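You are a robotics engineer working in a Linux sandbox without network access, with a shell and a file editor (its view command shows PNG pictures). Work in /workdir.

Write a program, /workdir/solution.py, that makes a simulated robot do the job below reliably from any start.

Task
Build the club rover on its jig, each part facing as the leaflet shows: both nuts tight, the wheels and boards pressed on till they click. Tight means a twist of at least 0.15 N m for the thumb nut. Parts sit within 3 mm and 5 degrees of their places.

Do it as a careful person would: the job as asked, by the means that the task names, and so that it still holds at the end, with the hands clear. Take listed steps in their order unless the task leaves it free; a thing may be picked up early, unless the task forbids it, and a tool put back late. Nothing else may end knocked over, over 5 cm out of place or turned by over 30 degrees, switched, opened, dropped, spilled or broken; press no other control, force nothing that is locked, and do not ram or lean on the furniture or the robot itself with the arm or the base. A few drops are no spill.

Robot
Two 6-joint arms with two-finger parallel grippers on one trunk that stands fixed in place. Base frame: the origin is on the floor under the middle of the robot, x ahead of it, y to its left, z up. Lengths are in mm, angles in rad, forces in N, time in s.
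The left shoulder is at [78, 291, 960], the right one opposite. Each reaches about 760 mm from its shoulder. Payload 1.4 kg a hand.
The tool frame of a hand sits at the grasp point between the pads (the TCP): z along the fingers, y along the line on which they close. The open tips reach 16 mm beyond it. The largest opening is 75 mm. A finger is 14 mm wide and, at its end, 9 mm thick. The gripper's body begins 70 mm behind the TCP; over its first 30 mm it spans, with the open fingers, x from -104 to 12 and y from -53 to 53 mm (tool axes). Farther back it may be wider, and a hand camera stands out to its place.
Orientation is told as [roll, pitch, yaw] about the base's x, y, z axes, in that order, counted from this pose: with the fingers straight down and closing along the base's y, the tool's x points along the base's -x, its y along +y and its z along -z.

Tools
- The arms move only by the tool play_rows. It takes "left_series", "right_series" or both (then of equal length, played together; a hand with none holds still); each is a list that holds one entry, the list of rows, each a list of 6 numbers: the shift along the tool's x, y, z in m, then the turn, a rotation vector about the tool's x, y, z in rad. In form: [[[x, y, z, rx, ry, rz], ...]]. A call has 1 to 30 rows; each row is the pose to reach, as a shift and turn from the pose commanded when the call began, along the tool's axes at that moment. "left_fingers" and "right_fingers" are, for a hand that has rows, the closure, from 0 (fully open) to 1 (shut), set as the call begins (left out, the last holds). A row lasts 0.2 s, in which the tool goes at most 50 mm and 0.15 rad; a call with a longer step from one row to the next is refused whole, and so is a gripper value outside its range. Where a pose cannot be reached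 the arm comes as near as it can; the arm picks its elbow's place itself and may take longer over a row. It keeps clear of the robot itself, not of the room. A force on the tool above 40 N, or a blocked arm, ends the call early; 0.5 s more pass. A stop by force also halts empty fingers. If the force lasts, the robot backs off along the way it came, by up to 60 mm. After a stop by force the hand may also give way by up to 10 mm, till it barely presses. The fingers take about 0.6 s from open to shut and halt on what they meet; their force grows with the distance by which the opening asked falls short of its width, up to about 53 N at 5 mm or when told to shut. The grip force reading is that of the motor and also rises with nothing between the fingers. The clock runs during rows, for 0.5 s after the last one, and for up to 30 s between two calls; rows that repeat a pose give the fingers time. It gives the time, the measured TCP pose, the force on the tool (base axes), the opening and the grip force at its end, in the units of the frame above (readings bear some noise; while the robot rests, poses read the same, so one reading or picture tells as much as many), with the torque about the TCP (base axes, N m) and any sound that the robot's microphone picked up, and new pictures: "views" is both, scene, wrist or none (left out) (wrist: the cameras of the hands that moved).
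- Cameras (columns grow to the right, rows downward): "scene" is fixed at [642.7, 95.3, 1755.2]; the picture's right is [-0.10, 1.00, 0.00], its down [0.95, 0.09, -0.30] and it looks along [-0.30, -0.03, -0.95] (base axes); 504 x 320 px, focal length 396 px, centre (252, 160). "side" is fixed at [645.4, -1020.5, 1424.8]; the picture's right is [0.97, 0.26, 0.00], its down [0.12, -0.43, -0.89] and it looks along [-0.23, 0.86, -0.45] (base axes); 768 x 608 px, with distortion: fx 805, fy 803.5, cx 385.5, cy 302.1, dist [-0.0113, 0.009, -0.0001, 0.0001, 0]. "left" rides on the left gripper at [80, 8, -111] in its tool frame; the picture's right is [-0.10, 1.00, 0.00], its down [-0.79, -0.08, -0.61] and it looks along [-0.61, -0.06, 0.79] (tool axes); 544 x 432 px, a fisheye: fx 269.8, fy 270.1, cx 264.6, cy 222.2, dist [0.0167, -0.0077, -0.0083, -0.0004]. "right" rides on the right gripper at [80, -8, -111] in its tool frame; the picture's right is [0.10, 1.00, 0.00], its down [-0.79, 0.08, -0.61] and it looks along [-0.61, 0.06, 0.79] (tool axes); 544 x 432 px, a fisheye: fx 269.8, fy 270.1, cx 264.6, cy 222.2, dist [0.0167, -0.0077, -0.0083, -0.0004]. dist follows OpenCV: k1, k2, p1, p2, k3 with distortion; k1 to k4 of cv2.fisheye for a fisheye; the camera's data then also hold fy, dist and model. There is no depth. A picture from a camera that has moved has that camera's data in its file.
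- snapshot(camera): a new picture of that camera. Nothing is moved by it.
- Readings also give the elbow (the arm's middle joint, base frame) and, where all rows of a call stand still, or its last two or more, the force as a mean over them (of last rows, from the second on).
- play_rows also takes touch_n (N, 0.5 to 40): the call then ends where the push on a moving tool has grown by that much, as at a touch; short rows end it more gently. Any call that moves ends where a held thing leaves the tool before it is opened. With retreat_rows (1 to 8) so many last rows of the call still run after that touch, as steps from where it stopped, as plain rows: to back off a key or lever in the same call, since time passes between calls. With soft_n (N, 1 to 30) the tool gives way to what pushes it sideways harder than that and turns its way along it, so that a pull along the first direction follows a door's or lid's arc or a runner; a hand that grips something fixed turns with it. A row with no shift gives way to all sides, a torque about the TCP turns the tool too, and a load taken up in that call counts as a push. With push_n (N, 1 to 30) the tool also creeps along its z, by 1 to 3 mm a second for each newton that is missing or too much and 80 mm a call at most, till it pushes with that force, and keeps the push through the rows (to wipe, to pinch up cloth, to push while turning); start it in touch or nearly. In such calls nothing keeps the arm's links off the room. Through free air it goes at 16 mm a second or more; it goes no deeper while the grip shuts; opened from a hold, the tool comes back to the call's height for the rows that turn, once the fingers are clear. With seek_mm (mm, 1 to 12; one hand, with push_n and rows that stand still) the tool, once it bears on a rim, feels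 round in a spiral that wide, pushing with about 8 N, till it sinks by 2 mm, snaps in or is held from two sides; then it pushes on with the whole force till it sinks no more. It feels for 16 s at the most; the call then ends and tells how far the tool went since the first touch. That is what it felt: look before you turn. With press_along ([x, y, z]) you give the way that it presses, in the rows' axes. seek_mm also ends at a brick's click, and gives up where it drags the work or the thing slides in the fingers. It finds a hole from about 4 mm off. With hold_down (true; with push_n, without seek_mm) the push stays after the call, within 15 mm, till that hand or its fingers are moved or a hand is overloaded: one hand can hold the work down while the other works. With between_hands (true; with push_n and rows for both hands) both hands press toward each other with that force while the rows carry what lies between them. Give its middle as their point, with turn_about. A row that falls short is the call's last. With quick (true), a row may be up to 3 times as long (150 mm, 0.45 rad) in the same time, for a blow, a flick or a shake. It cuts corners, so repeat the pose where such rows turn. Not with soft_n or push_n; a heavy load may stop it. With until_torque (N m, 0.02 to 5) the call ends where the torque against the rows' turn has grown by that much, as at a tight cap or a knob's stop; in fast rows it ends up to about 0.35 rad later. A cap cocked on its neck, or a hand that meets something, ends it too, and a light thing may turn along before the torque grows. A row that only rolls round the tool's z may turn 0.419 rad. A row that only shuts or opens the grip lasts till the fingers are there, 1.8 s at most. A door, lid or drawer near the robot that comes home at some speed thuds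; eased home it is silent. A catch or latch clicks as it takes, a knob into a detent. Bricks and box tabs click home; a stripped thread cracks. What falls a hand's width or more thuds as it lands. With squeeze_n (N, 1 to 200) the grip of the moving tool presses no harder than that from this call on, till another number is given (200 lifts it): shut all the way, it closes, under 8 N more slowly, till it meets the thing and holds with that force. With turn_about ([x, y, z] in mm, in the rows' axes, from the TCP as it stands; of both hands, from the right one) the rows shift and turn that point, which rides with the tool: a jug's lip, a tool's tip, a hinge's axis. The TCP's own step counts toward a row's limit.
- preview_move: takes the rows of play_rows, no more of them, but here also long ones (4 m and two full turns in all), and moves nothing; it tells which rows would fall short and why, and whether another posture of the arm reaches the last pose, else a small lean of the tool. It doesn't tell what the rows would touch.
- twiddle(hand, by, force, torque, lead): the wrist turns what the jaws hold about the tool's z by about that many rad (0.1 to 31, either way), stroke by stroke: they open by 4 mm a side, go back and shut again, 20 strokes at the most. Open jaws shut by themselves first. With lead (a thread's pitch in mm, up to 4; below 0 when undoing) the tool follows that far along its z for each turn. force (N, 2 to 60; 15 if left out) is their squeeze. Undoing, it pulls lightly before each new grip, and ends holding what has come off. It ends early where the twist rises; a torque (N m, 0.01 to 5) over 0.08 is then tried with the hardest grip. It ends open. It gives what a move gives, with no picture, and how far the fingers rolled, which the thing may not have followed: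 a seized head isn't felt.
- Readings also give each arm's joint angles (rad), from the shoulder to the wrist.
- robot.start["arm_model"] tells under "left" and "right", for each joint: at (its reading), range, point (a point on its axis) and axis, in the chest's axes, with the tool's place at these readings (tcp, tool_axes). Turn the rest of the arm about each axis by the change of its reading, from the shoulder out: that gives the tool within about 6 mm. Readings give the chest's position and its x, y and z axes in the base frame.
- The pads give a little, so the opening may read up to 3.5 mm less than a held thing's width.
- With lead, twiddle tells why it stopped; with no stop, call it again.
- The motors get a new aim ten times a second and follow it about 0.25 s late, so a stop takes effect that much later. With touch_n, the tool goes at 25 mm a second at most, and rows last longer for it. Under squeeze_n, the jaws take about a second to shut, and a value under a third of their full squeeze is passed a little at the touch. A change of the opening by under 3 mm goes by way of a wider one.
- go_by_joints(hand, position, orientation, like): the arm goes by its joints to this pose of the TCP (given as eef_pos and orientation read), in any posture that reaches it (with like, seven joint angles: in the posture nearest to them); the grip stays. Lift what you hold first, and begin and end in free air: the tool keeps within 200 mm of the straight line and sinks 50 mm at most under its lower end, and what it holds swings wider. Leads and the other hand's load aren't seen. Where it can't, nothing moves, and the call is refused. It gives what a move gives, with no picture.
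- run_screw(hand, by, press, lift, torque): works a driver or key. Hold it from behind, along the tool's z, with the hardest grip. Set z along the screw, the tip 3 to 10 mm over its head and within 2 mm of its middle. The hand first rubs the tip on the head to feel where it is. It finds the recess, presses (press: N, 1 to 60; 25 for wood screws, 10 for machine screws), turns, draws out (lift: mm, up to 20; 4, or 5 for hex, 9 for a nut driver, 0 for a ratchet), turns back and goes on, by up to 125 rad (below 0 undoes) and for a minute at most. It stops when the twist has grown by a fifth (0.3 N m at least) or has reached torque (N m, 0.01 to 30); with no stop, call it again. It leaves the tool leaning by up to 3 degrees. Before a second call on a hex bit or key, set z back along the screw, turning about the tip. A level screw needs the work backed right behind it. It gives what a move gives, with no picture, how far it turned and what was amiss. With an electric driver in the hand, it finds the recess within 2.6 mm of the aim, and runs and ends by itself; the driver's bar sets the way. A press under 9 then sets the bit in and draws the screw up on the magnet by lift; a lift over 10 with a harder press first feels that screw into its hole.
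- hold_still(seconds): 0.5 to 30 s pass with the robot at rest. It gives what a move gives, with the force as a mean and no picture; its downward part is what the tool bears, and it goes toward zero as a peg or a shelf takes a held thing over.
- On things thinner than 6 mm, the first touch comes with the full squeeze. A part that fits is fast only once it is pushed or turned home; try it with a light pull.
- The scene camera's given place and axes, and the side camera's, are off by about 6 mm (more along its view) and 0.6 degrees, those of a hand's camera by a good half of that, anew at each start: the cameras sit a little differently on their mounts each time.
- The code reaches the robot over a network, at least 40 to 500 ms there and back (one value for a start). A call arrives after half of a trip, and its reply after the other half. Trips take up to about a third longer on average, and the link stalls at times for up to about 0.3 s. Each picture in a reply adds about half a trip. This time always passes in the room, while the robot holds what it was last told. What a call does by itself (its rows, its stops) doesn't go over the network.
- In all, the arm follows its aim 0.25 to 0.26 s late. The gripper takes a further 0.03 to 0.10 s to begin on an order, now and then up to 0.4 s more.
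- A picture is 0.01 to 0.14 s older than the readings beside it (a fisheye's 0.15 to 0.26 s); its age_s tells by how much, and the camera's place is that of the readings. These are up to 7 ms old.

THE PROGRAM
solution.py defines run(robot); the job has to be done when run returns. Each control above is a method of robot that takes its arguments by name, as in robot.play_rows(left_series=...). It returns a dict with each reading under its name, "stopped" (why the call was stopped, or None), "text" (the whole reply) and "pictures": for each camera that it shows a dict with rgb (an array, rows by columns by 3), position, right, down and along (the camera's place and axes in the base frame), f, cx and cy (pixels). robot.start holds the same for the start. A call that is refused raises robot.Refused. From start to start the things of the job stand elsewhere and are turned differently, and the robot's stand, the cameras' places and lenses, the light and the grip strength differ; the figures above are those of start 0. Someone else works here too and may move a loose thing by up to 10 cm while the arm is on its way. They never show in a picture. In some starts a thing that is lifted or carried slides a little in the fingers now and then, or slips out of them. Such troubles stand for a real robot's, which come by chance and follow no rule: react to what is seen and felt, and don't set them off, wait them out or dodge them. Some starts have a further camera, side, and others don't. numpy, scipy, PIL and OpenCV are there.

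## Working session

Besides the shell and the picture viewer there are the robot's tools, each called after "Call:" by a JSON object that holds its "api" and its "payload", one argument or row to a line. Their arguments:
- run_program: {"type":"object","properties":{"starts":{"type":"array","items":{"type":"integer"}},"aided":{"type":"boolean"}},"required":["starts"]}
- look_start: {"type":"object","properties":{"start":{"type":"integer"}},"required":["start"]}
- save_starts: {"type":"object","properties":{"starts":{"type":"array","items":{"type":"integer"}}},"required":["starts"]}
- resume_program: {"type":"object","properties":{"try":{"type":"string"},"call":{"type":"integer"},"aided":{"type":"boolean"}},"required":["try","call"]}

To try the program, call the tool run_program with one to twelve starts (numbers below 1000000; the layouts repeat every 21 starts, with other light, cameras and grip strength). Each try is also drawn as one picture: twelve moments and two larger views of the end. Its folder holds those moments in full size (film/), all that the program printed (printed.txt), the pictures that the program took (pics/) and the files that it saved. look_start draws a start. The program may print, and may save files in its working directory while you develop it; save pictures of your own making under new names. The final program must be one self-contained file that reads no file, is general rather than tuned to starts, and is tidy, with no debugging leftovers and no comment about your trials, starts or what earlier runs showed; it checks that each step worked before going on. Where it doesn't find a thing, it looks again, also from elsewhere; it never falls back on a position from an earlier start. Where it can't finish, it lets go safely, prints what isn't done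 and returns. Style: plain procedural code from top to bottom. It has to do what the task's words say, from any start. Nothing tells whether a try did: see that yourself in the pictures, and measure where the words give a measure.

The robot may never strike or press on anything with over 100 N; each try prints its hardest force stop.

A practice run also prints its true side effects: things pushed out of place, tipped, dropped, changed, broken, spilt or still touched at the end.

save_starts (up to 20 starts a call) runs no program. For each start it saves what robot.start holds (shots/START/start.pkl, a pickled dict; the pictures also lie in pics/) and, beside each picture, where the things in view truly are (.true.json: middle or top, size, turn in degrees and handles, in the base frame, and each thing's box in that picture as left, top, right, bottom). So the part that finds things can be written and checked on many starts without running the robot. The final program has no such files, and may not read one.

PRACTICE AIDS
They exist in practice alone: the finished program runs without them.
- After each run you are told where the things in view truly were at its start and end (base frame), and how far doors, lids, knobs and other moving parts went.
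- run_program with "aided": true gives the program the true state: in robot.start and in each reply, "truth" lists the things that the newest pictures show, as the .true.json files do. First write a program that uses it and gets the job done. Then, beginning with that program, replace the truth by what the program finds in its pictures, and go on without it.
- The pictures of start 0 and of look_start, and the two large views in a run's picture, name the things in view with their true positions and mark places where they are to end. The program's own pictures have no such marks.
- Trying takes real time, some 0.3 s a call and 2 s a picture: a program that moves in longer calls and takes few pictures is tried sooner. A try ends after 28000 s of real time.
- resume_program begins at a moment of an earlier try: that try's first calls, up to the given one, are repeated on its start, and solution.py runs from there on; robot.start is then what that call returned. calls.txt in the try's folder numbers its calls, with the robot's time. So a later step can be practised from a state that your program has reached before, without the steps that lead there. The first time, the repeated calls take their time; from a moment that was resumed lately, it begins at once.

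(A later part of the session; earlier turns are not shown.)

```bash
cd /workdir/dev/src; cat k_handle.py
```

```text
# ---------------------------------------------------------------- picking up and laying down

def between_pads(grasp, tool):
    """The pose that a part takes in the hand: the pads set its side and two of its angles."""
    step = to_step(inverse(grasp) @ tool) * (1, 0, 1, 0, 1, 0)
    return inverse(grasp @ from_step(step))


def close_on(job, arm, part, move):
    """Brings the open fingers from their standoff round the part and shuts them. Gives the part's pose in the hand."""
    goal = part.pose @ move.grasp
    creep(job, arm, goal @ shift(0, 0, -14))
    for _ in range(4):
        hover(job, arm, goal, 1.1, 4)
        tool = inverse(part.pose) @ actual(job, arm)
        print(" close", rel(actual(job, arm), goal)[:3], rim_bite(part.kind, tool, move.true.grasp, move.true.width).round(1) if move.true else "", end=" ")  #dbg
        if move.true is None or part.kind.round_about is None or rim_bite(part.kind, tool, move.true.grasp, move.true.width) > 2.3:
            break
    else:
        raise Trouble(f"the fingers fall short of the {part.name}")
    stay(job, arm, 3 if move.true is None else 7, 0, squeeze_n=200 if move.true is None else 20)
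    print("gap", arm.gap, move.width)  #dbg
    true = move.true or move
    if not true.width - 5 < arm.gap < move.width + 2.5:
        raise Trouble(f"the {part.name} is not between the fingers")
    turned = np.clip((move.width - arm.gap) / max(move.width - true.width, 1), 0, 1)
    return between_pads(between(move.grasp, true.grasp, 11)[int(10 * turned)], tool)


def confirm_place(job, arm, part):
    """Looks whether the part still lies where the hand is about to reach for it, and how exactly."""
    view = hands_seen_from(job, look(job, arm))
    found = refit_lying(job, part, part.pose, [view] + part.views[:2])
    in_sight, edges, colour = presence(job, part, found.pose, view)
    print(" refit", round(found.score, 2), np.round([in_sight, edges, colour], 2), view.sure, rel(found.pose, part.pose), end="")  #dbg
    missing = in_sight > 0.5 and view.sure and (edges < 0.2 and colour < 0.8 or edges < 0.36 and edges * colour < 0.15)
    found_again = part.missed_at is not None and norm(part.missed_at - part.spot) < 4 and edges > 0.08
    if missing and not found_again:
        part.missed_at = part.spot
        raise Trouble(f"the {part.name} is not where it was")
    if edges > 0.2:
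        part.pose = found.pose


def lift_off(job, arm):
    """Lifts the held part off the bench, and draws it out from under the robot's plate if it lies there."""
    under = PLATE_FRONT + 15 - carry(job.jig @ arm.held.pose, arm.held.kind.shape.corners)[:, 0].min()
    tool = commanded(job, arm)
    steps = [(0, 0), (0, 14), (max(under, 0) / 3, 22), (max(under, 0), 25)]
    follow(job, arm, [shift(out * job.jig[0, :3] + up * UP) @ tool for out, up in steps], 12)


def pick(job, part, move):
    arm = move.arm
    print("##", part.name, arm.hand, move.width, show(move.start @ move.grasp), f"LOOSE {move.spare:.1f}" if move.true else show(move.goal @ move.grasp) if hasattr(move, "goal") else "LIFT", round(move.cost, 1), "t", job.robot.last["time_s"])  #dbg
    part.pose, job.heard = move.start, []
    travel_to(job, arm, part.pose @ move.grasp @ shift(0, 0, -STANDOFF), opening_for(move.width))
    confirm_place(job, arm, part)
    arm.grip = close_on(job, arm, part, move)
    arm.held, arm.width, part.origin = part, (move.true or move).width, part.pose
    lose_sight_of(part)
    if way_to_go(job, part) is None:
        lift_off(job, arm)


def check_grip(job, arm, views, askew=False):
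    if arm.gap < arm.width - 6:
        raise Trouble(f"the {arm.held.name} has slipped out")
    found = refit_widely(job, arm.held, arm.held.pose, views, 4, 0.2) if askew else refit_held(job, arm, views)
    grip = inverse(actual(job, arm)) @ found.pose
    print(" grip", round(found.score, 2), found.count, rel(grip, arm.grip))  #dbg
    if found.score * found.count > 8:
        arm.grip, arm.held.pose = grip, found.pose


def hand_over(job, giver, move):
    """Holds the part out for the other hand, which takes it with the grasp of `move`."""
    part, taker = giver.held, move.arm
    park(job, taker)
    travel_to(job, giver, move.start @ inverse(giver.grip))
    check_grip(job, giver, [look(job, giver)])
    travel_to(job, taker, part.pose @ move.grasp @ shift(0, 0, -STANDOFF - 15), opening_for(move.width))
    for back in (STANDOFF, 24):
        creep(job, taker, part.pose @ move.grasp @ shift(0, 0, -back))
        found = refit_widely(job, part, part.pose, [hands_seen_from(job, look(job, taker))], 5, 0.04)
        print(" offered", round(found.score, 2), found.count, rel(found.pose, part.pose))  #dbg
        if found.score < 0.25:
            raise Trouble(f"the {taker.hand} hand does not see the {part.name} in the other")
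        giver.grip, part.pose = inverse(actual(job, giver)) @ found.pose, found.pose
    taker.grip = close_on(job, taker, part, move)
    taker.held, taker.width = part, move.width
    release(job, giver, 8)
    park(job, giver)
    check_grip(job, taker, [look(job, taker)])


def relax(job, arm):
    """Takes the load off the hand where it stands."""
    play(job, arm, np.linspace(aimed(arm), arm.q + arm.lead, 4)[1:])


def release(job, arm, most=26):
    """Opens the fingers, as far as there is room, and draws them back."""
    part, arm.held = arm.held, None
    tool, heights = actual(job, arm), height_map(job, [part])[0]
    room = [clearance(heights, tool, pad_points(arm.gap + more)) for more in range(0, most + 2, 2)]
    more = max(8, 2 * np.argmin(np.r_[room, -99] > min(room[0], 1) - 0.5) - 4)
    stay(job, arm, 3, min(75, arm.gap + more))
    for back in (12, STANDOFF):
        with suppress(Trouble):
            creep(job, arm, tool @ shift(0, 0, -back))
    return part


def lay_down(job, arm, pose):
    travel_to(job, arm, shift(0, 0, 20) @ pose @ inverse(arm.grip))
    check_grip(job, arm, [look(job, arm)])
    for height in (7, -0.5):
        creep(job, arm, shift(0, 0, height) @ pose @ inverse(arm.grip))
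    arm.held.pose = pose
    lose_sight_of(release(job, arm, 16))


def put_aside(job, arm):
    """Lays the held part down on the mat as the grip allows, if possible so that it can go straight on to its place from there."""
    part, maps = arm.held, height_map(job, [arm.held])
    held = Record(poses=inverse(arm.grip)[None], widths=np.array([arm.gap + 1]).round(), costs=np.zeros(1))
    stops, spots = list(set_downs(job, part, maps)), free_spots(job, part, maps)
    for axes, risk in ((part.origin[:3, :3], 9), (FINGERS_DOWN @ arm.grip[:3, :3], 25)):
        level = pose_of(axes, -axes @ part.kind.middle)
        level[2, 3] += MAT - carry(level, part.kind.shape.corners)[:, 2].min()
        stops += [(shift(*spot, 0) @ turn(2, yaw) @ level, risk) for spot in spots for yaw in np.arange(12) * np.pi / 6]
    options = {}
    for pose, risk in stops:
        for lift in (0, 3, 8, 14)[:2 if risk < 25 else 4]:
            cost, poses = grasp_costs(job, arm, held, shift(0, 0, lift) @ pose @ part.kind.turns, maps)
            options.setdefault(risk, []).extend([(risk + cost[0] + lift, poses[0])] * int(np.isfinite(cost[0])))
    grasps = some_grasps(grasps_for(part.kind), thinned(grasps_for(part.kind).costs, 500))
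    to_go = next(for_both_arms(job, seat_costs, part, grasps, maps))

    def whole_cost(option):
        takes = next(for_both_arms(job, grasp_costs, grasps, option[1] @ part.kind.turns[::3], maps))
        return option[0] + min((takes + to_go).min(), 10 + 8 * np.isinf(takes).all() - 8 * np.isfinite(takes).mean())
    cheapest = [option for alike in options.values() for option in sorted(alike, key=lambda option: option[0])[:12]]
    for _, pose in sorted(cheapest, key=whole_cost):
        if way_to(job, arm, solve(job, arm, shift(0, 0, 20) @ pose @ inverse(arm.grip))[0]) is not None:
            return lay_down(job, arm, pose)
    raise Trouble(f"there is no place to lay the {part.name} down")


def watch(job, arm, part, earlier=()):
    """A list of the other hand's view of a part while this hand works there, from another side than the earlier ones. It may be empty."""
    other, tool = job.arms[OTHER[arm.hand]], actual(job, arm)
    target = carry(part.pose, part.kind.middle)
    q, sights, fars = viewpoints(job, other, target, (180, 220, 260, 310, 370))
    free = np.flatnonzero(arms_apart(job, other, q, arm.q) > 48)
    q, sights, fars = q[free], sights[free], fars[free]
    own = unit(target - (tool @ mount_pose(arm))[:3, 3])
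    scene = [(gripper(arm.gap), tool)] + known_parts(job, part)
    spots = carry(part.pose, part.kind.shape.corners[::len(part.kind.shape.corners) // 7]) * 0.9 + 0.1 * target
    hidden = np.mean([cast(scene, shift(spot), -sights)[0] < 500 for spot in spots], 0)
    cost = fars / 150 - 1.5 * norm(np.cross(sights, own)) + 0.15 * norm(q - other.q) + 2 * hidden + 3 * np.abs(sights[:, 2] + 0.6)
    for view in earlier:
        cost += 6 * np.maximum(sights @ unit(target - view.pose[:3, 3]) - 0.8, 0)
    for index in np.argsort(cost)[:6]:
        if route(job, other, q[index]) is not None:
            print(" watch", fars[index], round(hidden[index], 1), sights[index].round(1), end="")  #dbg
            return [view for view in [look_from(job, other, q[index])] if view]
    return []


# ---------------------------------------------------------------- putting in

MOST_LEAD, MOST_PRESSES = 70.0, 4
FEELING_SPOTS = np.array([(radius * np.cos(2.4 * n), radius * np.sin(2.4 * n)) for n, radius in enumerate((0, 1.2, 1.2, 1.4, 1.6, 1.8))])


def way_left(job, arm, seat):
    """How far the held part still is from its seat, along its way in."""
    return (job.chassis @ seat - arm.held.pose)[:3, 3] @ arm.held.way


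def on_way(job, arm, seat, left):
    """The tool's pose when the held part is still `left` mm from its seat, which is given in the chassis' frame."""
    return shift(-arm.held.way * left) @ job.chassis @ seat @ inverse(arm.grip)


def press(job, arm, tools, forces):
    """Plays tool poses while the soft joints press the held part on with these forces."""
    part = arm.held
    q = joints_for(job, arm, np.array(tools))
    give = [force_offset(job, arm, q[-1], carry(part.pose, part.plug), force) for force in np.eye(3)]
    return play(job, arm, q + arm.lead + np.array(forces) @ give)


def is_in(job, arm, seat):
    return clicked(job) or way_left(job, arm, seat) < arm.held.stroke - arm.held.drop - arm.held.sink


def corner_first(job, arm, seat):
    """Dips one corner of the held part into its bay, slides it into the bay's corner and levels it there."""
    part, maps = arm.held, height_map(job, [arm.held])
    at_rim, options = on_way(job, arm, seat, part.stroke - part.drop), []
    for toward in np.array([(x, y, 0) for x in SIDES for y in SIDES[part.kind is MOTOR:]]):
        low = (at_rim @ arm.grip)[:3, 3] + (toward - UP) * part.foot
        slant = np.array([0, 0, 0, -0.065 * toward[1], 0.13 * toward[0], 0])
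        deepest = shift(low - 3 * UP) @ from_step(slant) @ shift(-low) @ at_rim
        room = np.minimum([clearance(maps[1], deepest, pad_points(arm.gap)), clearance(maps[1], deepest, body_points(arm.gap)) - 4,
                           solve(job, arm, shift(7 * UP + 4 * toward) @ deepest)[1] * 60], 3)
        options.append((norm(low - at_rim[:3, 3]) / 30 - room.min() - 0.2 * room.sum(), toward, low, slant))
    _, toward, low, slant = min(options, key=lambda option: option[0])

    def tool(offset, share=1.0):
        return shift(low + offset) @ from_step(share * slant) @ shift(-low) @ at_rim
    start, end = -toward * (2.5, 3.5, 0), 4 * toward
    hover(job, arm, tool(start + 4 * UP), (1.2, 1.8, 2), 3, arm.grip)
    print("  hover", toward[:2], rel(part.pose, tool(start + 4 * UP) @ arm.grip)[:3], end="")  #dbg
    offsets = np.r_[np.linspace(start + 4 * UP, start - 3 * UP, 6)[1:], np.linspace(start, end, 7)[1:] - 3 * UP]
    tools = [tool(offset) for offset in offsets] + [tool(end - (4 - share) * UP, share) for share in np.linspace(1, 0, 7)[1:]]
    press(job, arm, tools, np.outer([0, 0, 0, 0.8, 1.6] + [2] * 12, -UP))
    print(" level", rel(part.pose, job.chassis @ seat)[:3], end="")  #dbg
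    there = (part.pose - at_rim @ arm.grip)[:3, 3] * (1, 1, 0) - 0.5 * toward
    press(job, arm, [tool(offset - 5.5 * UP, 0) for offset in np.linspace(end, there, 4)[1:]], [-2 * UP] * 3)
    print(" end", rel(part.pose, job.chassis @ seat), is_in(job, arm, seat))  #dbg
    return is_in(job, arm, seat)


def feel_in(job, arm, seat, aside):
    """Sets the held part on the rim of its place, a little `aside`, and feels about, pressing lightly, until it slips in."""
    part = arm.held
    rim, level = part.stroke - part.drop, part.way == 0
    aim = shift(aside @ np.eye(3)[level]) @ seat
    hover(job, arm, on_way(job, arm, aim, rim + 3), np.where(level, 0.7, 1.5), 4, arm.grip @ shift(part.plug))
    print("  hover", rel(part.pose, job.chassis @ seat), end="")  #dbg
    press(job, arm, [on_way(job, arm, aim, rim + left) for left in (2, 1, 0, -1, -2, -3, -3)], np.outer((0, 0, 0, 0, 0.5, 1, 1.6), part.way))
    lead, drag, middle, spots = np.zeros(3), 2.0, carry(job.chassis @ seat, part.plug), list(FEELING_SPOTS[:5] @ np.eye(3)[level])
    for _ in range(9):
        print(" ", rel(part.pose, job.chassis @ seat)[:3], end="")  #dbg
        if is_in(job, arm, seat) or not spots:
            break
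        way = unit((middle + spots[0] - carry(part.pose, part.plug)) * level)
        leads = np.linspace(lead, spots[0] + drag * way, 5)[1:]
        press(job, arm, [shift(step) @ on_way(job, arm, seat, rim - 3) for step in leads], [1.3 * part.way] * 4)
        short = (middle + spots[0] - carry(part.pose, part.plug)) @ way
        lead, drag, spots = leads[-1], np.clip(drag + 0.7 * short, 0.5, 9), spots[int(short < 2):]
    print(" ", is_in(job, arm, seat))  #dbg
    return is_in(job, arm, seat)


def push_home(job, arm, seat):
    """Presses the held part home; a part that should click is pressed harder until it does. Tells whether it is home."""
    part = arm.held
    yielding = force_offset(job, arm, arm.q, carry(part.pose, part.plug), part.way)
    most = MOST_LEAD / apart(actual(job, arm), true_tool(job, arm, arm.q + yielding))[0]
    for force in np.unique(np.minimum(part.forces, most)):
        if clicked(job):
            break
        aside = (part.pose - job.chassis @ seat)[:3, 3] * (part.way == 0)
        goal = shift(0.7 * aside) @ on_way(job, arm, seat, -part.drop if part.clicks else 0)
        press(job, arm, [goal] * 3, np.outer((0.7, 0.85, 1), force * part.way))
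        print("  push", round(force, 1), rel(part.pose, job.chassis @ seat)[:3], *job.heard, end="")  #dbg
    print()  #dbg
    return clicked(job) or not part.clicks


def clicked(job):
    """Whether the last thing heard since the part was taken was a click rather than a coming off."""
    return job.heard[-1:] == [1]


def measure(job, arm, watched, anew=False):
    """Looks at the held part and the chassis with both hands' cameras, and if told to also from a new side."""
    views = [look(job, arm)] + ([hands_seen_from(job, look(job, job.arms[OTHER[arm.hand]]))] if watched else [])
    views += watch(job, arm, arm.held, views[1:]) if anew else []
    refit_chassis(job, views)
    if arm.held is not None:
        check_grip(job, arm, views)
    return views


def off_home(job, part):
    """How far a part is from its place along its way in and across it, and by how many degrees it is turned."""
    homes = job.chassis @ part.home @ part.kind.turns
    angle = apart(homes, part.pose)[1].min()
    if part.kind.round_about is not None:
        angle = np.degrees(np.arccos(min(homes[0, :3, part.kind.round_about] @ part.pose[:3, part.kind.round_about], 1)))
    left = (homes[0] - part.pose)[:3, 3]
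    return left @ part.way, norm(left * (part.way == 0)), angle


def way_to_go(job, part):
    """For a nut on its stud, a wheel on its shaft or a board in its socket, the way that is left. Else None."""
    along, across, angle = off_home(job, part)
    engaged = (part.clicks or part.kind is NUT) and -3 < along < part.stroke - 1.5 and across < 2.5 and angle < 8
    return along if engaged else None


def grip_higher(job, arm, seat):
    """Shifts the fingers up on a part that stands in its socket, if they would touch down before it is home."""
    pose, lacking = arm.held.pose, -clearance(height_map(job, [arm.held])[0], on_way(job, arm, seat, 0), pad_points(arm.gap))
    print(" lacking", lacking)  #dbg
    if 1 < lacking < 9:
        stay(job, arm, 3, arm.gap + 5)
        hover(job, arm, shift(0, 0, lacking + 1.5) @ actual(job, arm), 1.2, 3)
        stay(job, arm, 3, 0)
        arm.grip = inverse(actual(job, arm)) @ pose


def put_in(job, arm, goal):
    """Brings the held part into its place, lets go and looks where it has come to rest."""
    part, seat, views = arm.held, inverse(job.chassis) @ goal, []
    part.turns = 0
    if way_to_go(job, part) is None:
        travel_to(job, arm, on_way(job, arm, seat, part.stroke - part.drop + 8))
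        views = [look(job, arm)]
        check_grip(job, arm, views)
        views += watch(job, arm, part)
        refit_chassis(job, views)
        check_grip(job, arm, views)
        for attempt, aside in enumerate(FEELING_SPOTS[[0, 0, 1, 2, 3, 0, 4, 5]] * (1 + 0.3 * min(part.tries, 2))):
            if attempt:
                creep(job, arm, on_way(job, arm, seat, part.stroke - part.drop + 7))
                views = measure(job, arm, len(views) > 1, attempt % 3 == 2)
            if corner_first(job, arm, seat) if part.foot else feel_in(job, arm, seat, aside):
                if push_home(job, arm, seat):
                    break
                relax(job, arm)
                measure(job, arm, len(views) > 1)
                if (way_to_go(job, part) or 9) < 3.5:
                    break
                if part.kind is SONAR:
                    grip_higher(job, arm, seat)
        else:
            creep(job, arm, on_way(job, arm, seat, part.stroke - part.drop + 9))
            raise Trouble(f"the {part.name} does not go in")
    else:
        push_home(job, arm, seat)
    relax(job, arm)
    release(job, arm)
    part.pose = job.chassis @ shift(-part.way * 5 * (part.kind is NUT)) @ pose_of(seat[:3, :3], part.home[:3, 3])
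    if part.kind is CLAMP:
        homes = job.chassis @ part.home @ part.kind.turns
        part.pose = homes[apart(homes, part.pose)[1].argmin()]
    part.fast = clicked(job)
    check_place(job, part, measure(job, arm, len(views) > 1))


def check_place(job, part, views):
    """Finds a part at or near its place and notes whether it is done.

    A part that is seen to be home, and gives no click however often it is pressed, has clicked unheard.
    """
    found = refit(job, part, part.pose, views)
    part.pose = found.pose
    lose_sight_of(part)
    along, across, angle = off_home(job, part)
    print(" END", round(found.score, 2), np.round([along, across, angle], 1), "chassis", rel(job.chassis @ shift(0, 0, DECK), shift(0, 0, DECK))[[0, 1, 5]], job.heard)  #dbg
    part.plain = found.score > 0.3 and way_to_go(job, part) is not None
    if part.clicks:
        part.presses = (part.presses + 1) * (part.plain and along < 2)
        part.done = part.fast or part.presses >= MOST_PRESSES
    else:
        level = angle < (8 if part.kind is NUT else 6.5 if part.kind is MOTOR else 4.5)
        part.done = (part.fast or part.kind is not NUT) and found.score > 0.25 and abs(along) < 2 and across < 2.6 and level
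    if part.done and part.clicks:
        part.pose = job.chassis @ part.home


def fetch(job, part, move):
    """Takes a part from an awkward place to the open mat."""
    if move is None:
        raise Trouble(f"no hand can get at the {part.name}")
    pick(job, part, move)
    check_grip(job, move.arm, [look(job, move.arm)], askew=move.true is not None)
    put_aside(job, move.arm)
    part.fetched = True


def move_part(job, part):
    """Takes a part to its place, or to where it can be grasped better."""
    move = plan_move(job, part) or (plan_move(job, part, 0.45) if part.fetched else None)
    if move is None:
        return fetch(job, part, plan_fetch(job, part))
    pick(job, part, move)
    if move.taker is not None:
        print("## over to", move.taker.width, show(move.taker.start @ move.taker.grasp), show(move.taker.goal @ move.taker.grasp))  #dbg
        hand_over(job, move.arm, move.taker)
        move = move.taker
    if move.final:
        put_in(job, move.arm, move.goal)
    else:
        lay_down(job, move.arm, move.goal)
```

```bash
cd /workdir/dev/src; cat h_move.py m_main.py
```

```text
# ---------------------------------------------------------------- moving

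ARM_BALLS = 11
CLICKS = {"snap": 1, "click": 1, "pop": -1}
STRETCHED, STRAIGHTEST = 0.62, 0.47
STIFFNESS = np.array([80, 80, 80, 10, 10, 10]) * 1000.0
REST = {"left": np.array([0.9, -0.15, 1.45, 1.25, 0, 0]), "right": np.array([-0.9, -0.15, 1.45, 1.25, 0, 0])}


def take_readings(job, reply):
    for line in reply["text"].splitlines():
        if line.startswith("heard"):
            sounds = [CLICKS[word] for word in line.replace(",", " ").split() if word in CLICKS]
            job.heard, job.clicks = job.heard + sounds, job.clicks + sum(sounds)
    for arm in job.arms.values():
        arm.q = joint_angles(arm.hand, read_pose(reply, arm.hand))[0]
        arm.gap = reply[arm.hand + "_finger_gap"]
        if arm.held is not None:
            arm.held.pose = actual(job, arm) @ arm.grip


def actual(job, arm):
    return true_tool(job, arm, arm.q)


def aimed(arm):
    return joint_angles(arm.hand, arm.aim)[0]


def commanded(job, arm):
    return true_tool(job, arm, aimed(arm))


def bent(q):
    """Joint angles with the elbow no straighter than the arm follows well, and the hand pointing as before."""
    return q + np.maximum(STRAIGHTEST - q[..., 2:3], 0) * (0, -0.49, 1, -0.51, 0, 0)


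def play(job, arm, path, gap=None, **options):
    """Plays rows of joint angles, and opens or shuts the fingers to `gap` as they begin. Gives the last reply."""
    aims = tool_pose(arm.hand, bent(np.array(path)))
    if gap is not None:
        options[arm.hand + "_fingers"] = float(np.clip(1 - gap / 75, 0, 1))
    for first in range(0, len(aims), 30):
        batch = aims[first:first + 30]
        rows = to_step(inverse(arm.aim) @ batch) * (0.001, 0.001, 0.001, 1, 1, 1)
        try:
            reply = job.robot.play_rows(**{arm.hand + "_series": [rows.tolist()]}, **options)
        except job.robot.Refused as refusal:
            raise Trouble(f"a move of the {arm.hand} arm was refused: {refusal}") from refusal
        take_readings(job, reply)
        arm.aim = batch[-1]
        short = [f"{key}: {value}" for key, value in reply.items() if "out of reach" in key]
        if reply["stopped"] or short:
            arm.aim, arm.lost = read_pose(reply, arm.hand), True
        if short or (reply["stopped"] and "until_torque" not in options):
            raise Trouble(f"the {arm.hand} arm was stopped: {reply['stopped'] or short[0]}")
    return reply


def regain_aim(job, arm):
    """After a stop the commanded pose is known only roughly: command the present pose anew."""
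    if arm.lost:
        aim = tool_pose(arm.hand, np.clip(arm.q, JOINT_LOW + 0.02, JOINT_HIGH - 0.02))
        angles = Rotation.from_matrix(aim[:3, :3] @ FINGERS_DOWN).as_euler("xyz")
        try:
            take_readings(job, job.robot.go_by_joints(hand=arm.hand, position=aim[:3, 3].tolist(), orientation=angles.tolist()))
            arm.aim, arm.lost = aim, False
        except job.robot.Refused:
            pass


def timed(hand, path, pace):
    """Rows along a finely spaced path of joint angles: `pace` mm a row at most, easing in and out."""
    tools = tool_pose(hand, path)
    far, angle = apart(tools[:-1], tools[1:])
    run = np.r_[0, np.cumsum(np.max([far / pace, angle / min(8, pace / 3), np.abs(np.diff(path[:, 2])) / 0.12], 0) + 1e-9)]
    count = int(run[-1] + 1.6) + (run[-1] > 1.5)
    steps = np.minimum(np.minimum(0.5 * np.arange(1, count + 1), 0.35 * np.arange(count, 0, -1)), 1)
    at = np.cumsum(steps) / steps.sum() * run[-1]
    return np.stack([np.interp(at, run, angles) for angles in path.T], 1)


def between(start, end, count):
    """Poses on the straight way from one to another, both included."""
    step = to_step(inverse(start) @ end)
    poses = np.tile(EYE, (count, 1, 1))
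    shares = np.linspace(0, 1, count)[:, None]
    poses[:, :3, :3], poses[:, :3, 3] = Rotation.from_rotvec(shares * step[3:]).as_matrix(), shares * step[:3]
    return start @ poses


def follow(job, arm, tools, pace=20.0, hold=0, gap=None, **options):
    """Commands the tool along true poses."""
    rows = timed(arm.hand, np.r_[[aimed(arm)], joints_for(job, arm, np.array(tools)[1:])], pace)
    return play(job, arm, np.r_[rows, [rows[-1]] * hold] if hold else rows, gap, **options)


def glide(job, arm, goal, pace=20.0, hold=0, gap=None, **options):
    return follow(job, arm, between(commanded(job, arm), goal, 12), pace, hold, gap, **options)


def stay(job, arm, rows, gap=None, **options):
    return play(job, arm, [aimed(arm)] * rows, gap, **options)


def joints_for(job, arm, tools):
    q, room = solve(job, arm, tools)
    if np.min(room) < 0.002:
        raise Trouble(f"a pose is out of the {arm.hand} arm's reach")
    return bent(q)


def learn_lead(job, arm, q, rate):
    """Learns by how much the command must lead the soft joints. The lead stays small, in case the hand is resting on something."""
    lead = arm.lead + rate * (q - arm.q)
    arm.lead = lead * 16 / max(apart(true_tool(job, arm, q), true_tool(job, arm, q + lead))[0], 16)


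def creep(job, arm, goal, rows=4, gap=None):
    """Goes slowly to a pose nearby in free air."""
    q = joints_for(job, arm, goal)
    rows = max(rows, int(abs(q - aimed(arm))[2] / 0.025))
    play(job, arm, np.linspace(aimed(arm), q + arm.lead, rows + 1)[1:], gap)
    learn_lead(job, arm, q, 0.45)


def hover(job, arm, goal, within, tries, spot=EYE):
    """Creeps until a spot on the tool is truly within so many mm of its goal, along each axis.

    With the elbow nearly straight, the joints' friction alone can read as a force and stop the arm. It then goes on.
    """
    for _ in range(tries):
        try:
            creep(job, arm, goal, int(3 + apart(actual(job, arm), goal)[0] / 8))
        except Trouble:
            if not arm.lost or arm.q[2] > STRETCHED:
                raise
            regain_aim(job, arm)
        if (np.abs((goal @ spot - actual(job, arm) @ spot)[:3, 3]) <= within).all():
            return True
    return False


def arm_spheres(job, arm, q, as_read=False):
    """Middles (one set for each row of q) and radii of spheres that cover an arm, truly or as its readings have it."""
    errors = arm.errors * (not as_read)
    upper, fore, wrist, flange, tool = link_poses(arm.hand, q + joint_errors(q, errors))
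    hand = [(x, y, -75, 36) for x in (-80, -45, -10) for y in (-40, 0, 40)] + [(80, 0, -120, 28), (42, 0, -120, 22), (-44, 0, -125, 52)]
    hand += [(x, side * (arm.gap / 2 + 4), z, r) for side in SIDES for x, z, r in ((0, 9, 8), (-4, -3, 11), (-11, -18, 17), (-26, -36, 28))]
    hand += [(*carry(arm.grip, arm.held.kind.middle), arm.held.kind.radius)] if arm.held is not None else []
    groups = ((upper, [(0, 0, z, 48) for z in (70, 140, 200, 264)]), (fore, [(x, 0, 58, 46) for x in (50, 115, 180, 245)]),
              (wrist, [(0, 0, 74, 48), (-68, 0, 70, 44), (-45, 0, 30, 36)]), (tool, hand))
    middles = np.concatenate([carry(stand_pose(job, arm, errors) @ link, np.array(balls)[:, :3]) for link, balls in groups], -2)
    return middles, np.concatenate([np.array(balls)[:, 3] for _, balls in groups])


def arms_apart(job, arm, q, other_q, balls=None):
    """Least distance from an arm at each row of q to the other arm, or to that one's first few spheres.

    The robot guards itself by its readings, so these must stay apart as well as the true arms.
    """
    gaps = []
    for as_read in (False, True):
        mine, radii = arm_spheres(job, arm, np.atleast_2d(q), as_read)
        theirs, their_radii = arm_spheres(job, job.arms[OTHER[arm.hand]], np.atleast_2d(other_q), as_read)
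        gaps.append((norm(mine[:, :, None] - theirs[:, None, :balls]) - radii[:, None] - their_radii[:balls]).min((1, 2)))
    return np.min(gaps, 0)


def hand_points(arm):
    points = [pad_points(arm.gap)[::4], body_points(arm.gap)]
    return np.concatenate(points + ([carry(arm.grip, arm.held.kind.shape.corners)] if arm.held is not None else []))


def route(job, arm, goal_q):
    """A clear path of joint angles to the goal, or None. Where no plain way is clear, it first leads out of each end's narrows."""
    other, ends_q = job.arms[OTHER[arm.hand]], np.array([aimed(arm), goal_q])
    maps, points, ends = height_map(job, [arm.held, other.held]), hand_points(arm), true_tool(job, arm, ends_q)
    near, low = arms_apart(job, arm, ends_q, other.q), np.minimum(clearance(maps[0], ends, points), 0)
    wrist_low = wrist_room(job, arm, ends_q, maps[1])

    def is_clear(path):
        tools = true_tool(job, arm, path)
        away = np.array([far + 2 * angle for far, angle in (apart(end, tools) for end in ends)])
        clear = np.where(away.min(0) > 45, clearance(maps[2], tools, points) > 12,
                         clearance(maps[0], tools, points) > np.minimum(away.min(0) / 4, 3) + low[away.argmin(0)] - 1)
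        clear &= wrist_room(job, arm, path, maps[1]) > np.minimum((away / 5 + wrist_low[:, None] - 13).min(0), 20)
        return clear & (arms_apart(job, arm, path, other.q) > np.minimum((away / 5 + near[:, None] - 4).min(0), 35))
    random, exits = np.random.default_rng(0), [[q] for q in ends_q]
    for _ in range(5):
        outer = np.array([steps[-1] for steps in exits])
        for rise in (0, 25, 50, 90, 140, None):
            raised, room = solve(job, arm, shift(0, 0, rise or 0) @ true_tool(job, arm, outer))
            raised = np.where(room[:, None] > 0.03, raised, outer - np.eye(6)[1] * (140 if rise is None else rise) / 400)
            tucked = [np.r_[q[0], REST[arm.hand][1:]] for q in raised] if rise is None else []
            stops = exits[0] + [raised[0]] + tucked + [raised[1]] + exits[1][::-1]
            path = np.concatenate([np.linspace(a, b, int(np.abs(a - b).max() / 0.025) + 2) for a, b in zip(stops, stops[1:])])
            if is_clear(path).all():
                return path
        for steps in exits:
            tried = np.clip(steps[-1] + random.normal(0, 0.11, (80, 6)), JOINT_LOW + (0.05, 0.05, 0.35, 0.05, 0.05, 0.05), JOINT_HIGH - 0.05)
            room = np.minimum(clearance(maps[2], true_tool(job, arm, tried), points), arms_apart(job, arm, tried, other.q))
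            room = np.minimum(room, 70) - 30 * norm(tried - steps[-1])
            steps += next(([q] for q in tried[np.argsort(-room)[:25]] if is_clear(np.linspace(steps[-1], q, 12)).all()), [])
    return None


def way_to(job, arm, goal_q):
    """A clear path to these joint angles, or None. The other arm makes way if it must."""
    regain_aim(job, arm)
    other = job.arms[OTHER[arm.hand]]
    path = route(job, arm, goal_q) if arms_apart(job, arm, goal_q, other.q)[0] > 45 or other.held is not None else None
    if path is None and other.held is None and goal_q is not REST[arm.hand] and park(job, other):
        path = route(job, arm, goal_q)
    return path


def travel(job, arm, goal_q, gap=None):
    path = way_to(job, arm, goal_q)
    if path is None:
        raise Trouble(f"the {arm.hand} arm finds no clear way")
    rows = timed(arm.hand, path, 44)
    play(job, arm, np.r_[rows, rows[-1:]], gap)
    arm.lead = 0.6 * (goal_q - arm.q)


def park(job, arm):
    """Takes an arm out of the way. Tells whether it had to move."""
    away = norm(arm.q - REST[arm.hand]) > 0.1
    if away:
        travel(job, arm, REST[arm.hand])
    return away


def travel_to(job, arm, goal, gap=None):
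    travel(job, arm, joints_for(job, arm, goal), gap)


def look(job, arm):
    """A picture from a hand, once the soft arm has come to rest."""
    for _ in range(4):
        time.sleep(0.6)
        picture, before = job.robot.snapshot(camera=arm.hand)["pictures"][arm.hand], actual(job, arm)
        arm.q = joint_angles(arm.hand, camera_pose(picture) @ inverse(arm.mount))[0]
        if apart(before, actual(job, arm))[0] < 4.5:
            break
    if arm.held is not None:
        arm.held.pose = actual(job, arm) @ arm.grip
    view = hand_view(job, arm, picture)
    if arm.held is not None:
        arm.held.pose = actual(job, arm) @ arm.grip
    return view


def look_from(job, arm, q):
    """The picture from these joint angles, or None if the arm can't get there."""
    try:
        travel(job, arm, q)
    except Trouble:
        return None
    return hands_seen_from(job, look(job, arm))


def viewpoints(job, arm, target, distances):
    """Joint angles at which the hand's camera sees a point from clear air, with the lines of sight."""
    choices = np.arange(0, 360, 15), (-20, -5, 10, 25, 40, 55), distances, (0.1, 0.35, 0.58), (-0.3, 0, 0.3)
    headings, tilts, fars, rises, asides = [values.ravel() for values in np.meshgrid(*choices)]
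    tools = turn(2, np.radians(headings)) @ turn(1, -np.radians(tilts)) @ pose_of(FINGERS_DOWN, (0, 0, 0))
    cameras = tools @ mount_pose(arm)
    sights = (cameras @ turn(1, asides) @ turn(0, rises))[:, :3, 2]
    tools[:, :3, 3] = target - sights * fars[:, None] - cameras[:, :3, 3]
    q, room = solve(job, arm, tools)
    on_stand = carry(job.jig @ tools, np.array([(0, 0, 0), (80, 0, -111), (-90, 0, -80)]))[..., 0].min(1) < 205
    good = (room > 0.08) & ~on_stand & (sights[:, 2] < -0.3)
    heights = np.maximum(height_map(job, [arm.held])[2], MAT + 45)
    good[good] = np.minimum(clearance(heights, tools[good], hand_points(arm)), wrist_room(job, arm, q[good], heights)) > 20
    return q[good], sights[good], fars[good]


def force_offset(job, arm, q, point, force):
    """How far the joints' command must lead for the soft joints to press with a force at a point."""
    tool = true_tool(job, arm, q)
    moved = true_tool(job, arm, q + 1e-4 * np.eye(6)) @ inverse(tool)
    return (carry(moved, point[None])[:, 0] - point) @ force / 1e-4 / STIFFNESS


def start_job(robot):
    job = Record(robot=robot, parts=new_parts(), heard=[], clicks=0, chassis=EYE, setting=SETTING,
                 leaflet=[shift(side * 80, 172, 0) for side in SIDES], arms={hand: new_arm(robot.start, hand) for hand in HANDS})
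    job.jig, _ = find_jig(robot.start["pictures"]["scene"])
    return job


# ---------------------------------------------------------------- the job

TRIES = 10


def draw_back(job, arm):
    """Takes a hand a little way back and up from whatever it is near."""
    regain_aim(job, arm)
    tool = actual(job, arm)
    if clearance(height_map(job, [arm.held])[2], tool, hand_points(arm)) < 15:
        back = -arm.held.way * 14 if arm.held is not None and way_to_go(job, arm.held) is not None else -tool[:3, 2] * 20
        for step in (back, back + 15 * UP):
            with suppress(Trouble):
                creep(job, arm, shift(step) @ tool, 5)


def recover(job):
    """Gets both hands empty and clear after something went wrong."""
    for arm in sorted(job.arms.values(), key=lambda arm: arm.held is not None):
        with suppress(Trouble):
            if arm.held is not None and arm.gap < arm.width - 6:
                part, arm.held = arm.held, None
                lose_sight_of(part)
                part.pose, part.spot[2] = None, MAT + 10
            elif arm.held is not None and way_to_go(job, arm.held) is not None:
                relax(job, arm)
                release(job, arm)
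            elif arm.held is None:
                stay(job, arm, 2, min(75, max(arm.gap + 6, 20)))
            draw_back(job, arm)
            if arm.held is not None:
                put_aside(job, arm)
        if arm.held is not None:
            with suppress(Trouble):
                release(job, arm)


def set_back(job, part, trouble):
    print(f"{trouble}; trying again")
    part.tries += 1
    recover(job)
    lose_sight_of(part)


def clear_the_way(job, part):
    """Takes away the loose parts that lie where this one has to pass on its way in."""
    way_in = job.chassis @ between(part.home, shift(-part.way * (part.stroke + 14)) @ part.home, 6)
    for other in job.parts:
        if other is not part and not other.done and other.pose is not None and way_to_go(job, other) is None:
            if distance_to(part.kind.shape, carry(inverse(way_in) @ other.pose, other.kind.shape.points[::7])).min() < 8:
                locate(job, other)
                fetch(job, other, plan_fetch(job, other))


def build_in(job, part):
    """Works on a part until it is in its place."""
    for _ in range(TRIES):
        try:
            clear_the_way(job, part)
            locate(job, part)
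            if part.kind is NUT and way_to_go(job, part) is not None:
                tighten(job, part)
            else:
                move_part(job, part)
        except (Trouble, ValueError) as trouble:
            isinstance(trouble, Trouble) or __import__("traceback").print_exc(file=__import__("sys").stdout)  #dbg
            set_back(job, part, trouble)
        if part.done:
            return
    raise Trouble(f"the {part.name} could not be built in")


def press_again(job):
    """If something was heard to come off, presses the wheels and boards in turn till as many have clicked as are on."""
    fitted = [part for part in job.parts if part.clicks and part.done]
    for part in fitted[-2::-1] + fitted[::-1]:
        if job.clicks >= len(fitted):
            break
        move = plan_move(job, part)
        if move is not None and move.final and move.taker is None:
            print("PRESS AGAIN", job.clicks, len(fitted))  #dbg
            part.done, part.presses = False, MOST_PRESSES - 1
            build_in(job, part)
    job.clicks = len(fitted)


def barred_later(job, number):
    """Whether a part is harder to get at once the parts before it are built in than it is now."""
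    built = [Record(**{**vars(part), "pose": part.home}) for part in job.parts[:number]]
    later = plan_fetch(Record(**{**vars(job), "parts": built + job.parts[number:]}), job.parts[number])
    now = plan_fetch(job, job.parts[number]) if later is None or later.true is not None else None
    return now is not None and (later is None or now.cost < later.cost - 0.5)


def fetch_early(job):
    """Takes to the open mat those parts which the half-built rover would bar the hands from."""
    for number, part in enumerate(job.parts):
        for _ in range(3):
            try:
                if part.pose is None:
                    locate(job, part)
                if not barred_later(job, number):
                    break
                locate(job, part)
                fetch(job, part, plan_fetch(job, part))
            except (Trouble, ValueError) as trouble:
                isinstance(trouble, Trouble) or __import__("traceback").print_exc(file=__import__("sys").stdout)  #dbg
                set_back(job, part, trouble)


def look_round(job):
    """Learns how the arms stand and where the parts lie."""
    for arm in job.arms.values():
        park(job, arm)
    views = survey(job, bench_points())
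    for arm in job.arms.values():
        calibrate_mount(arm, [view for view in views if view.hand == arm.hand])
    find_leaflet(job, views)
    find_parts(job, views)
    for part in job.parts:
        if part.pose is None:
            with suppress(Trouble):
                locate(job, part)


def run(robot):
    job = start_job(robot)
    try:
        look_round(job)
        fetch_early(job)
        for part in job.parts:
            build_in(job, part)
            press_again(job)
    except Exception as trouble:
        print(f"Giving up: {trouble}.")
        recover(job)
    for arm in job.arms.values():
        with suppress(Trouble):
            park(job, arm)
    missing = [part.name for part in job.parts if not part.done]
    print("Not done: " + ", ".join(missing) + "." if missing else "The rover is built.")
```

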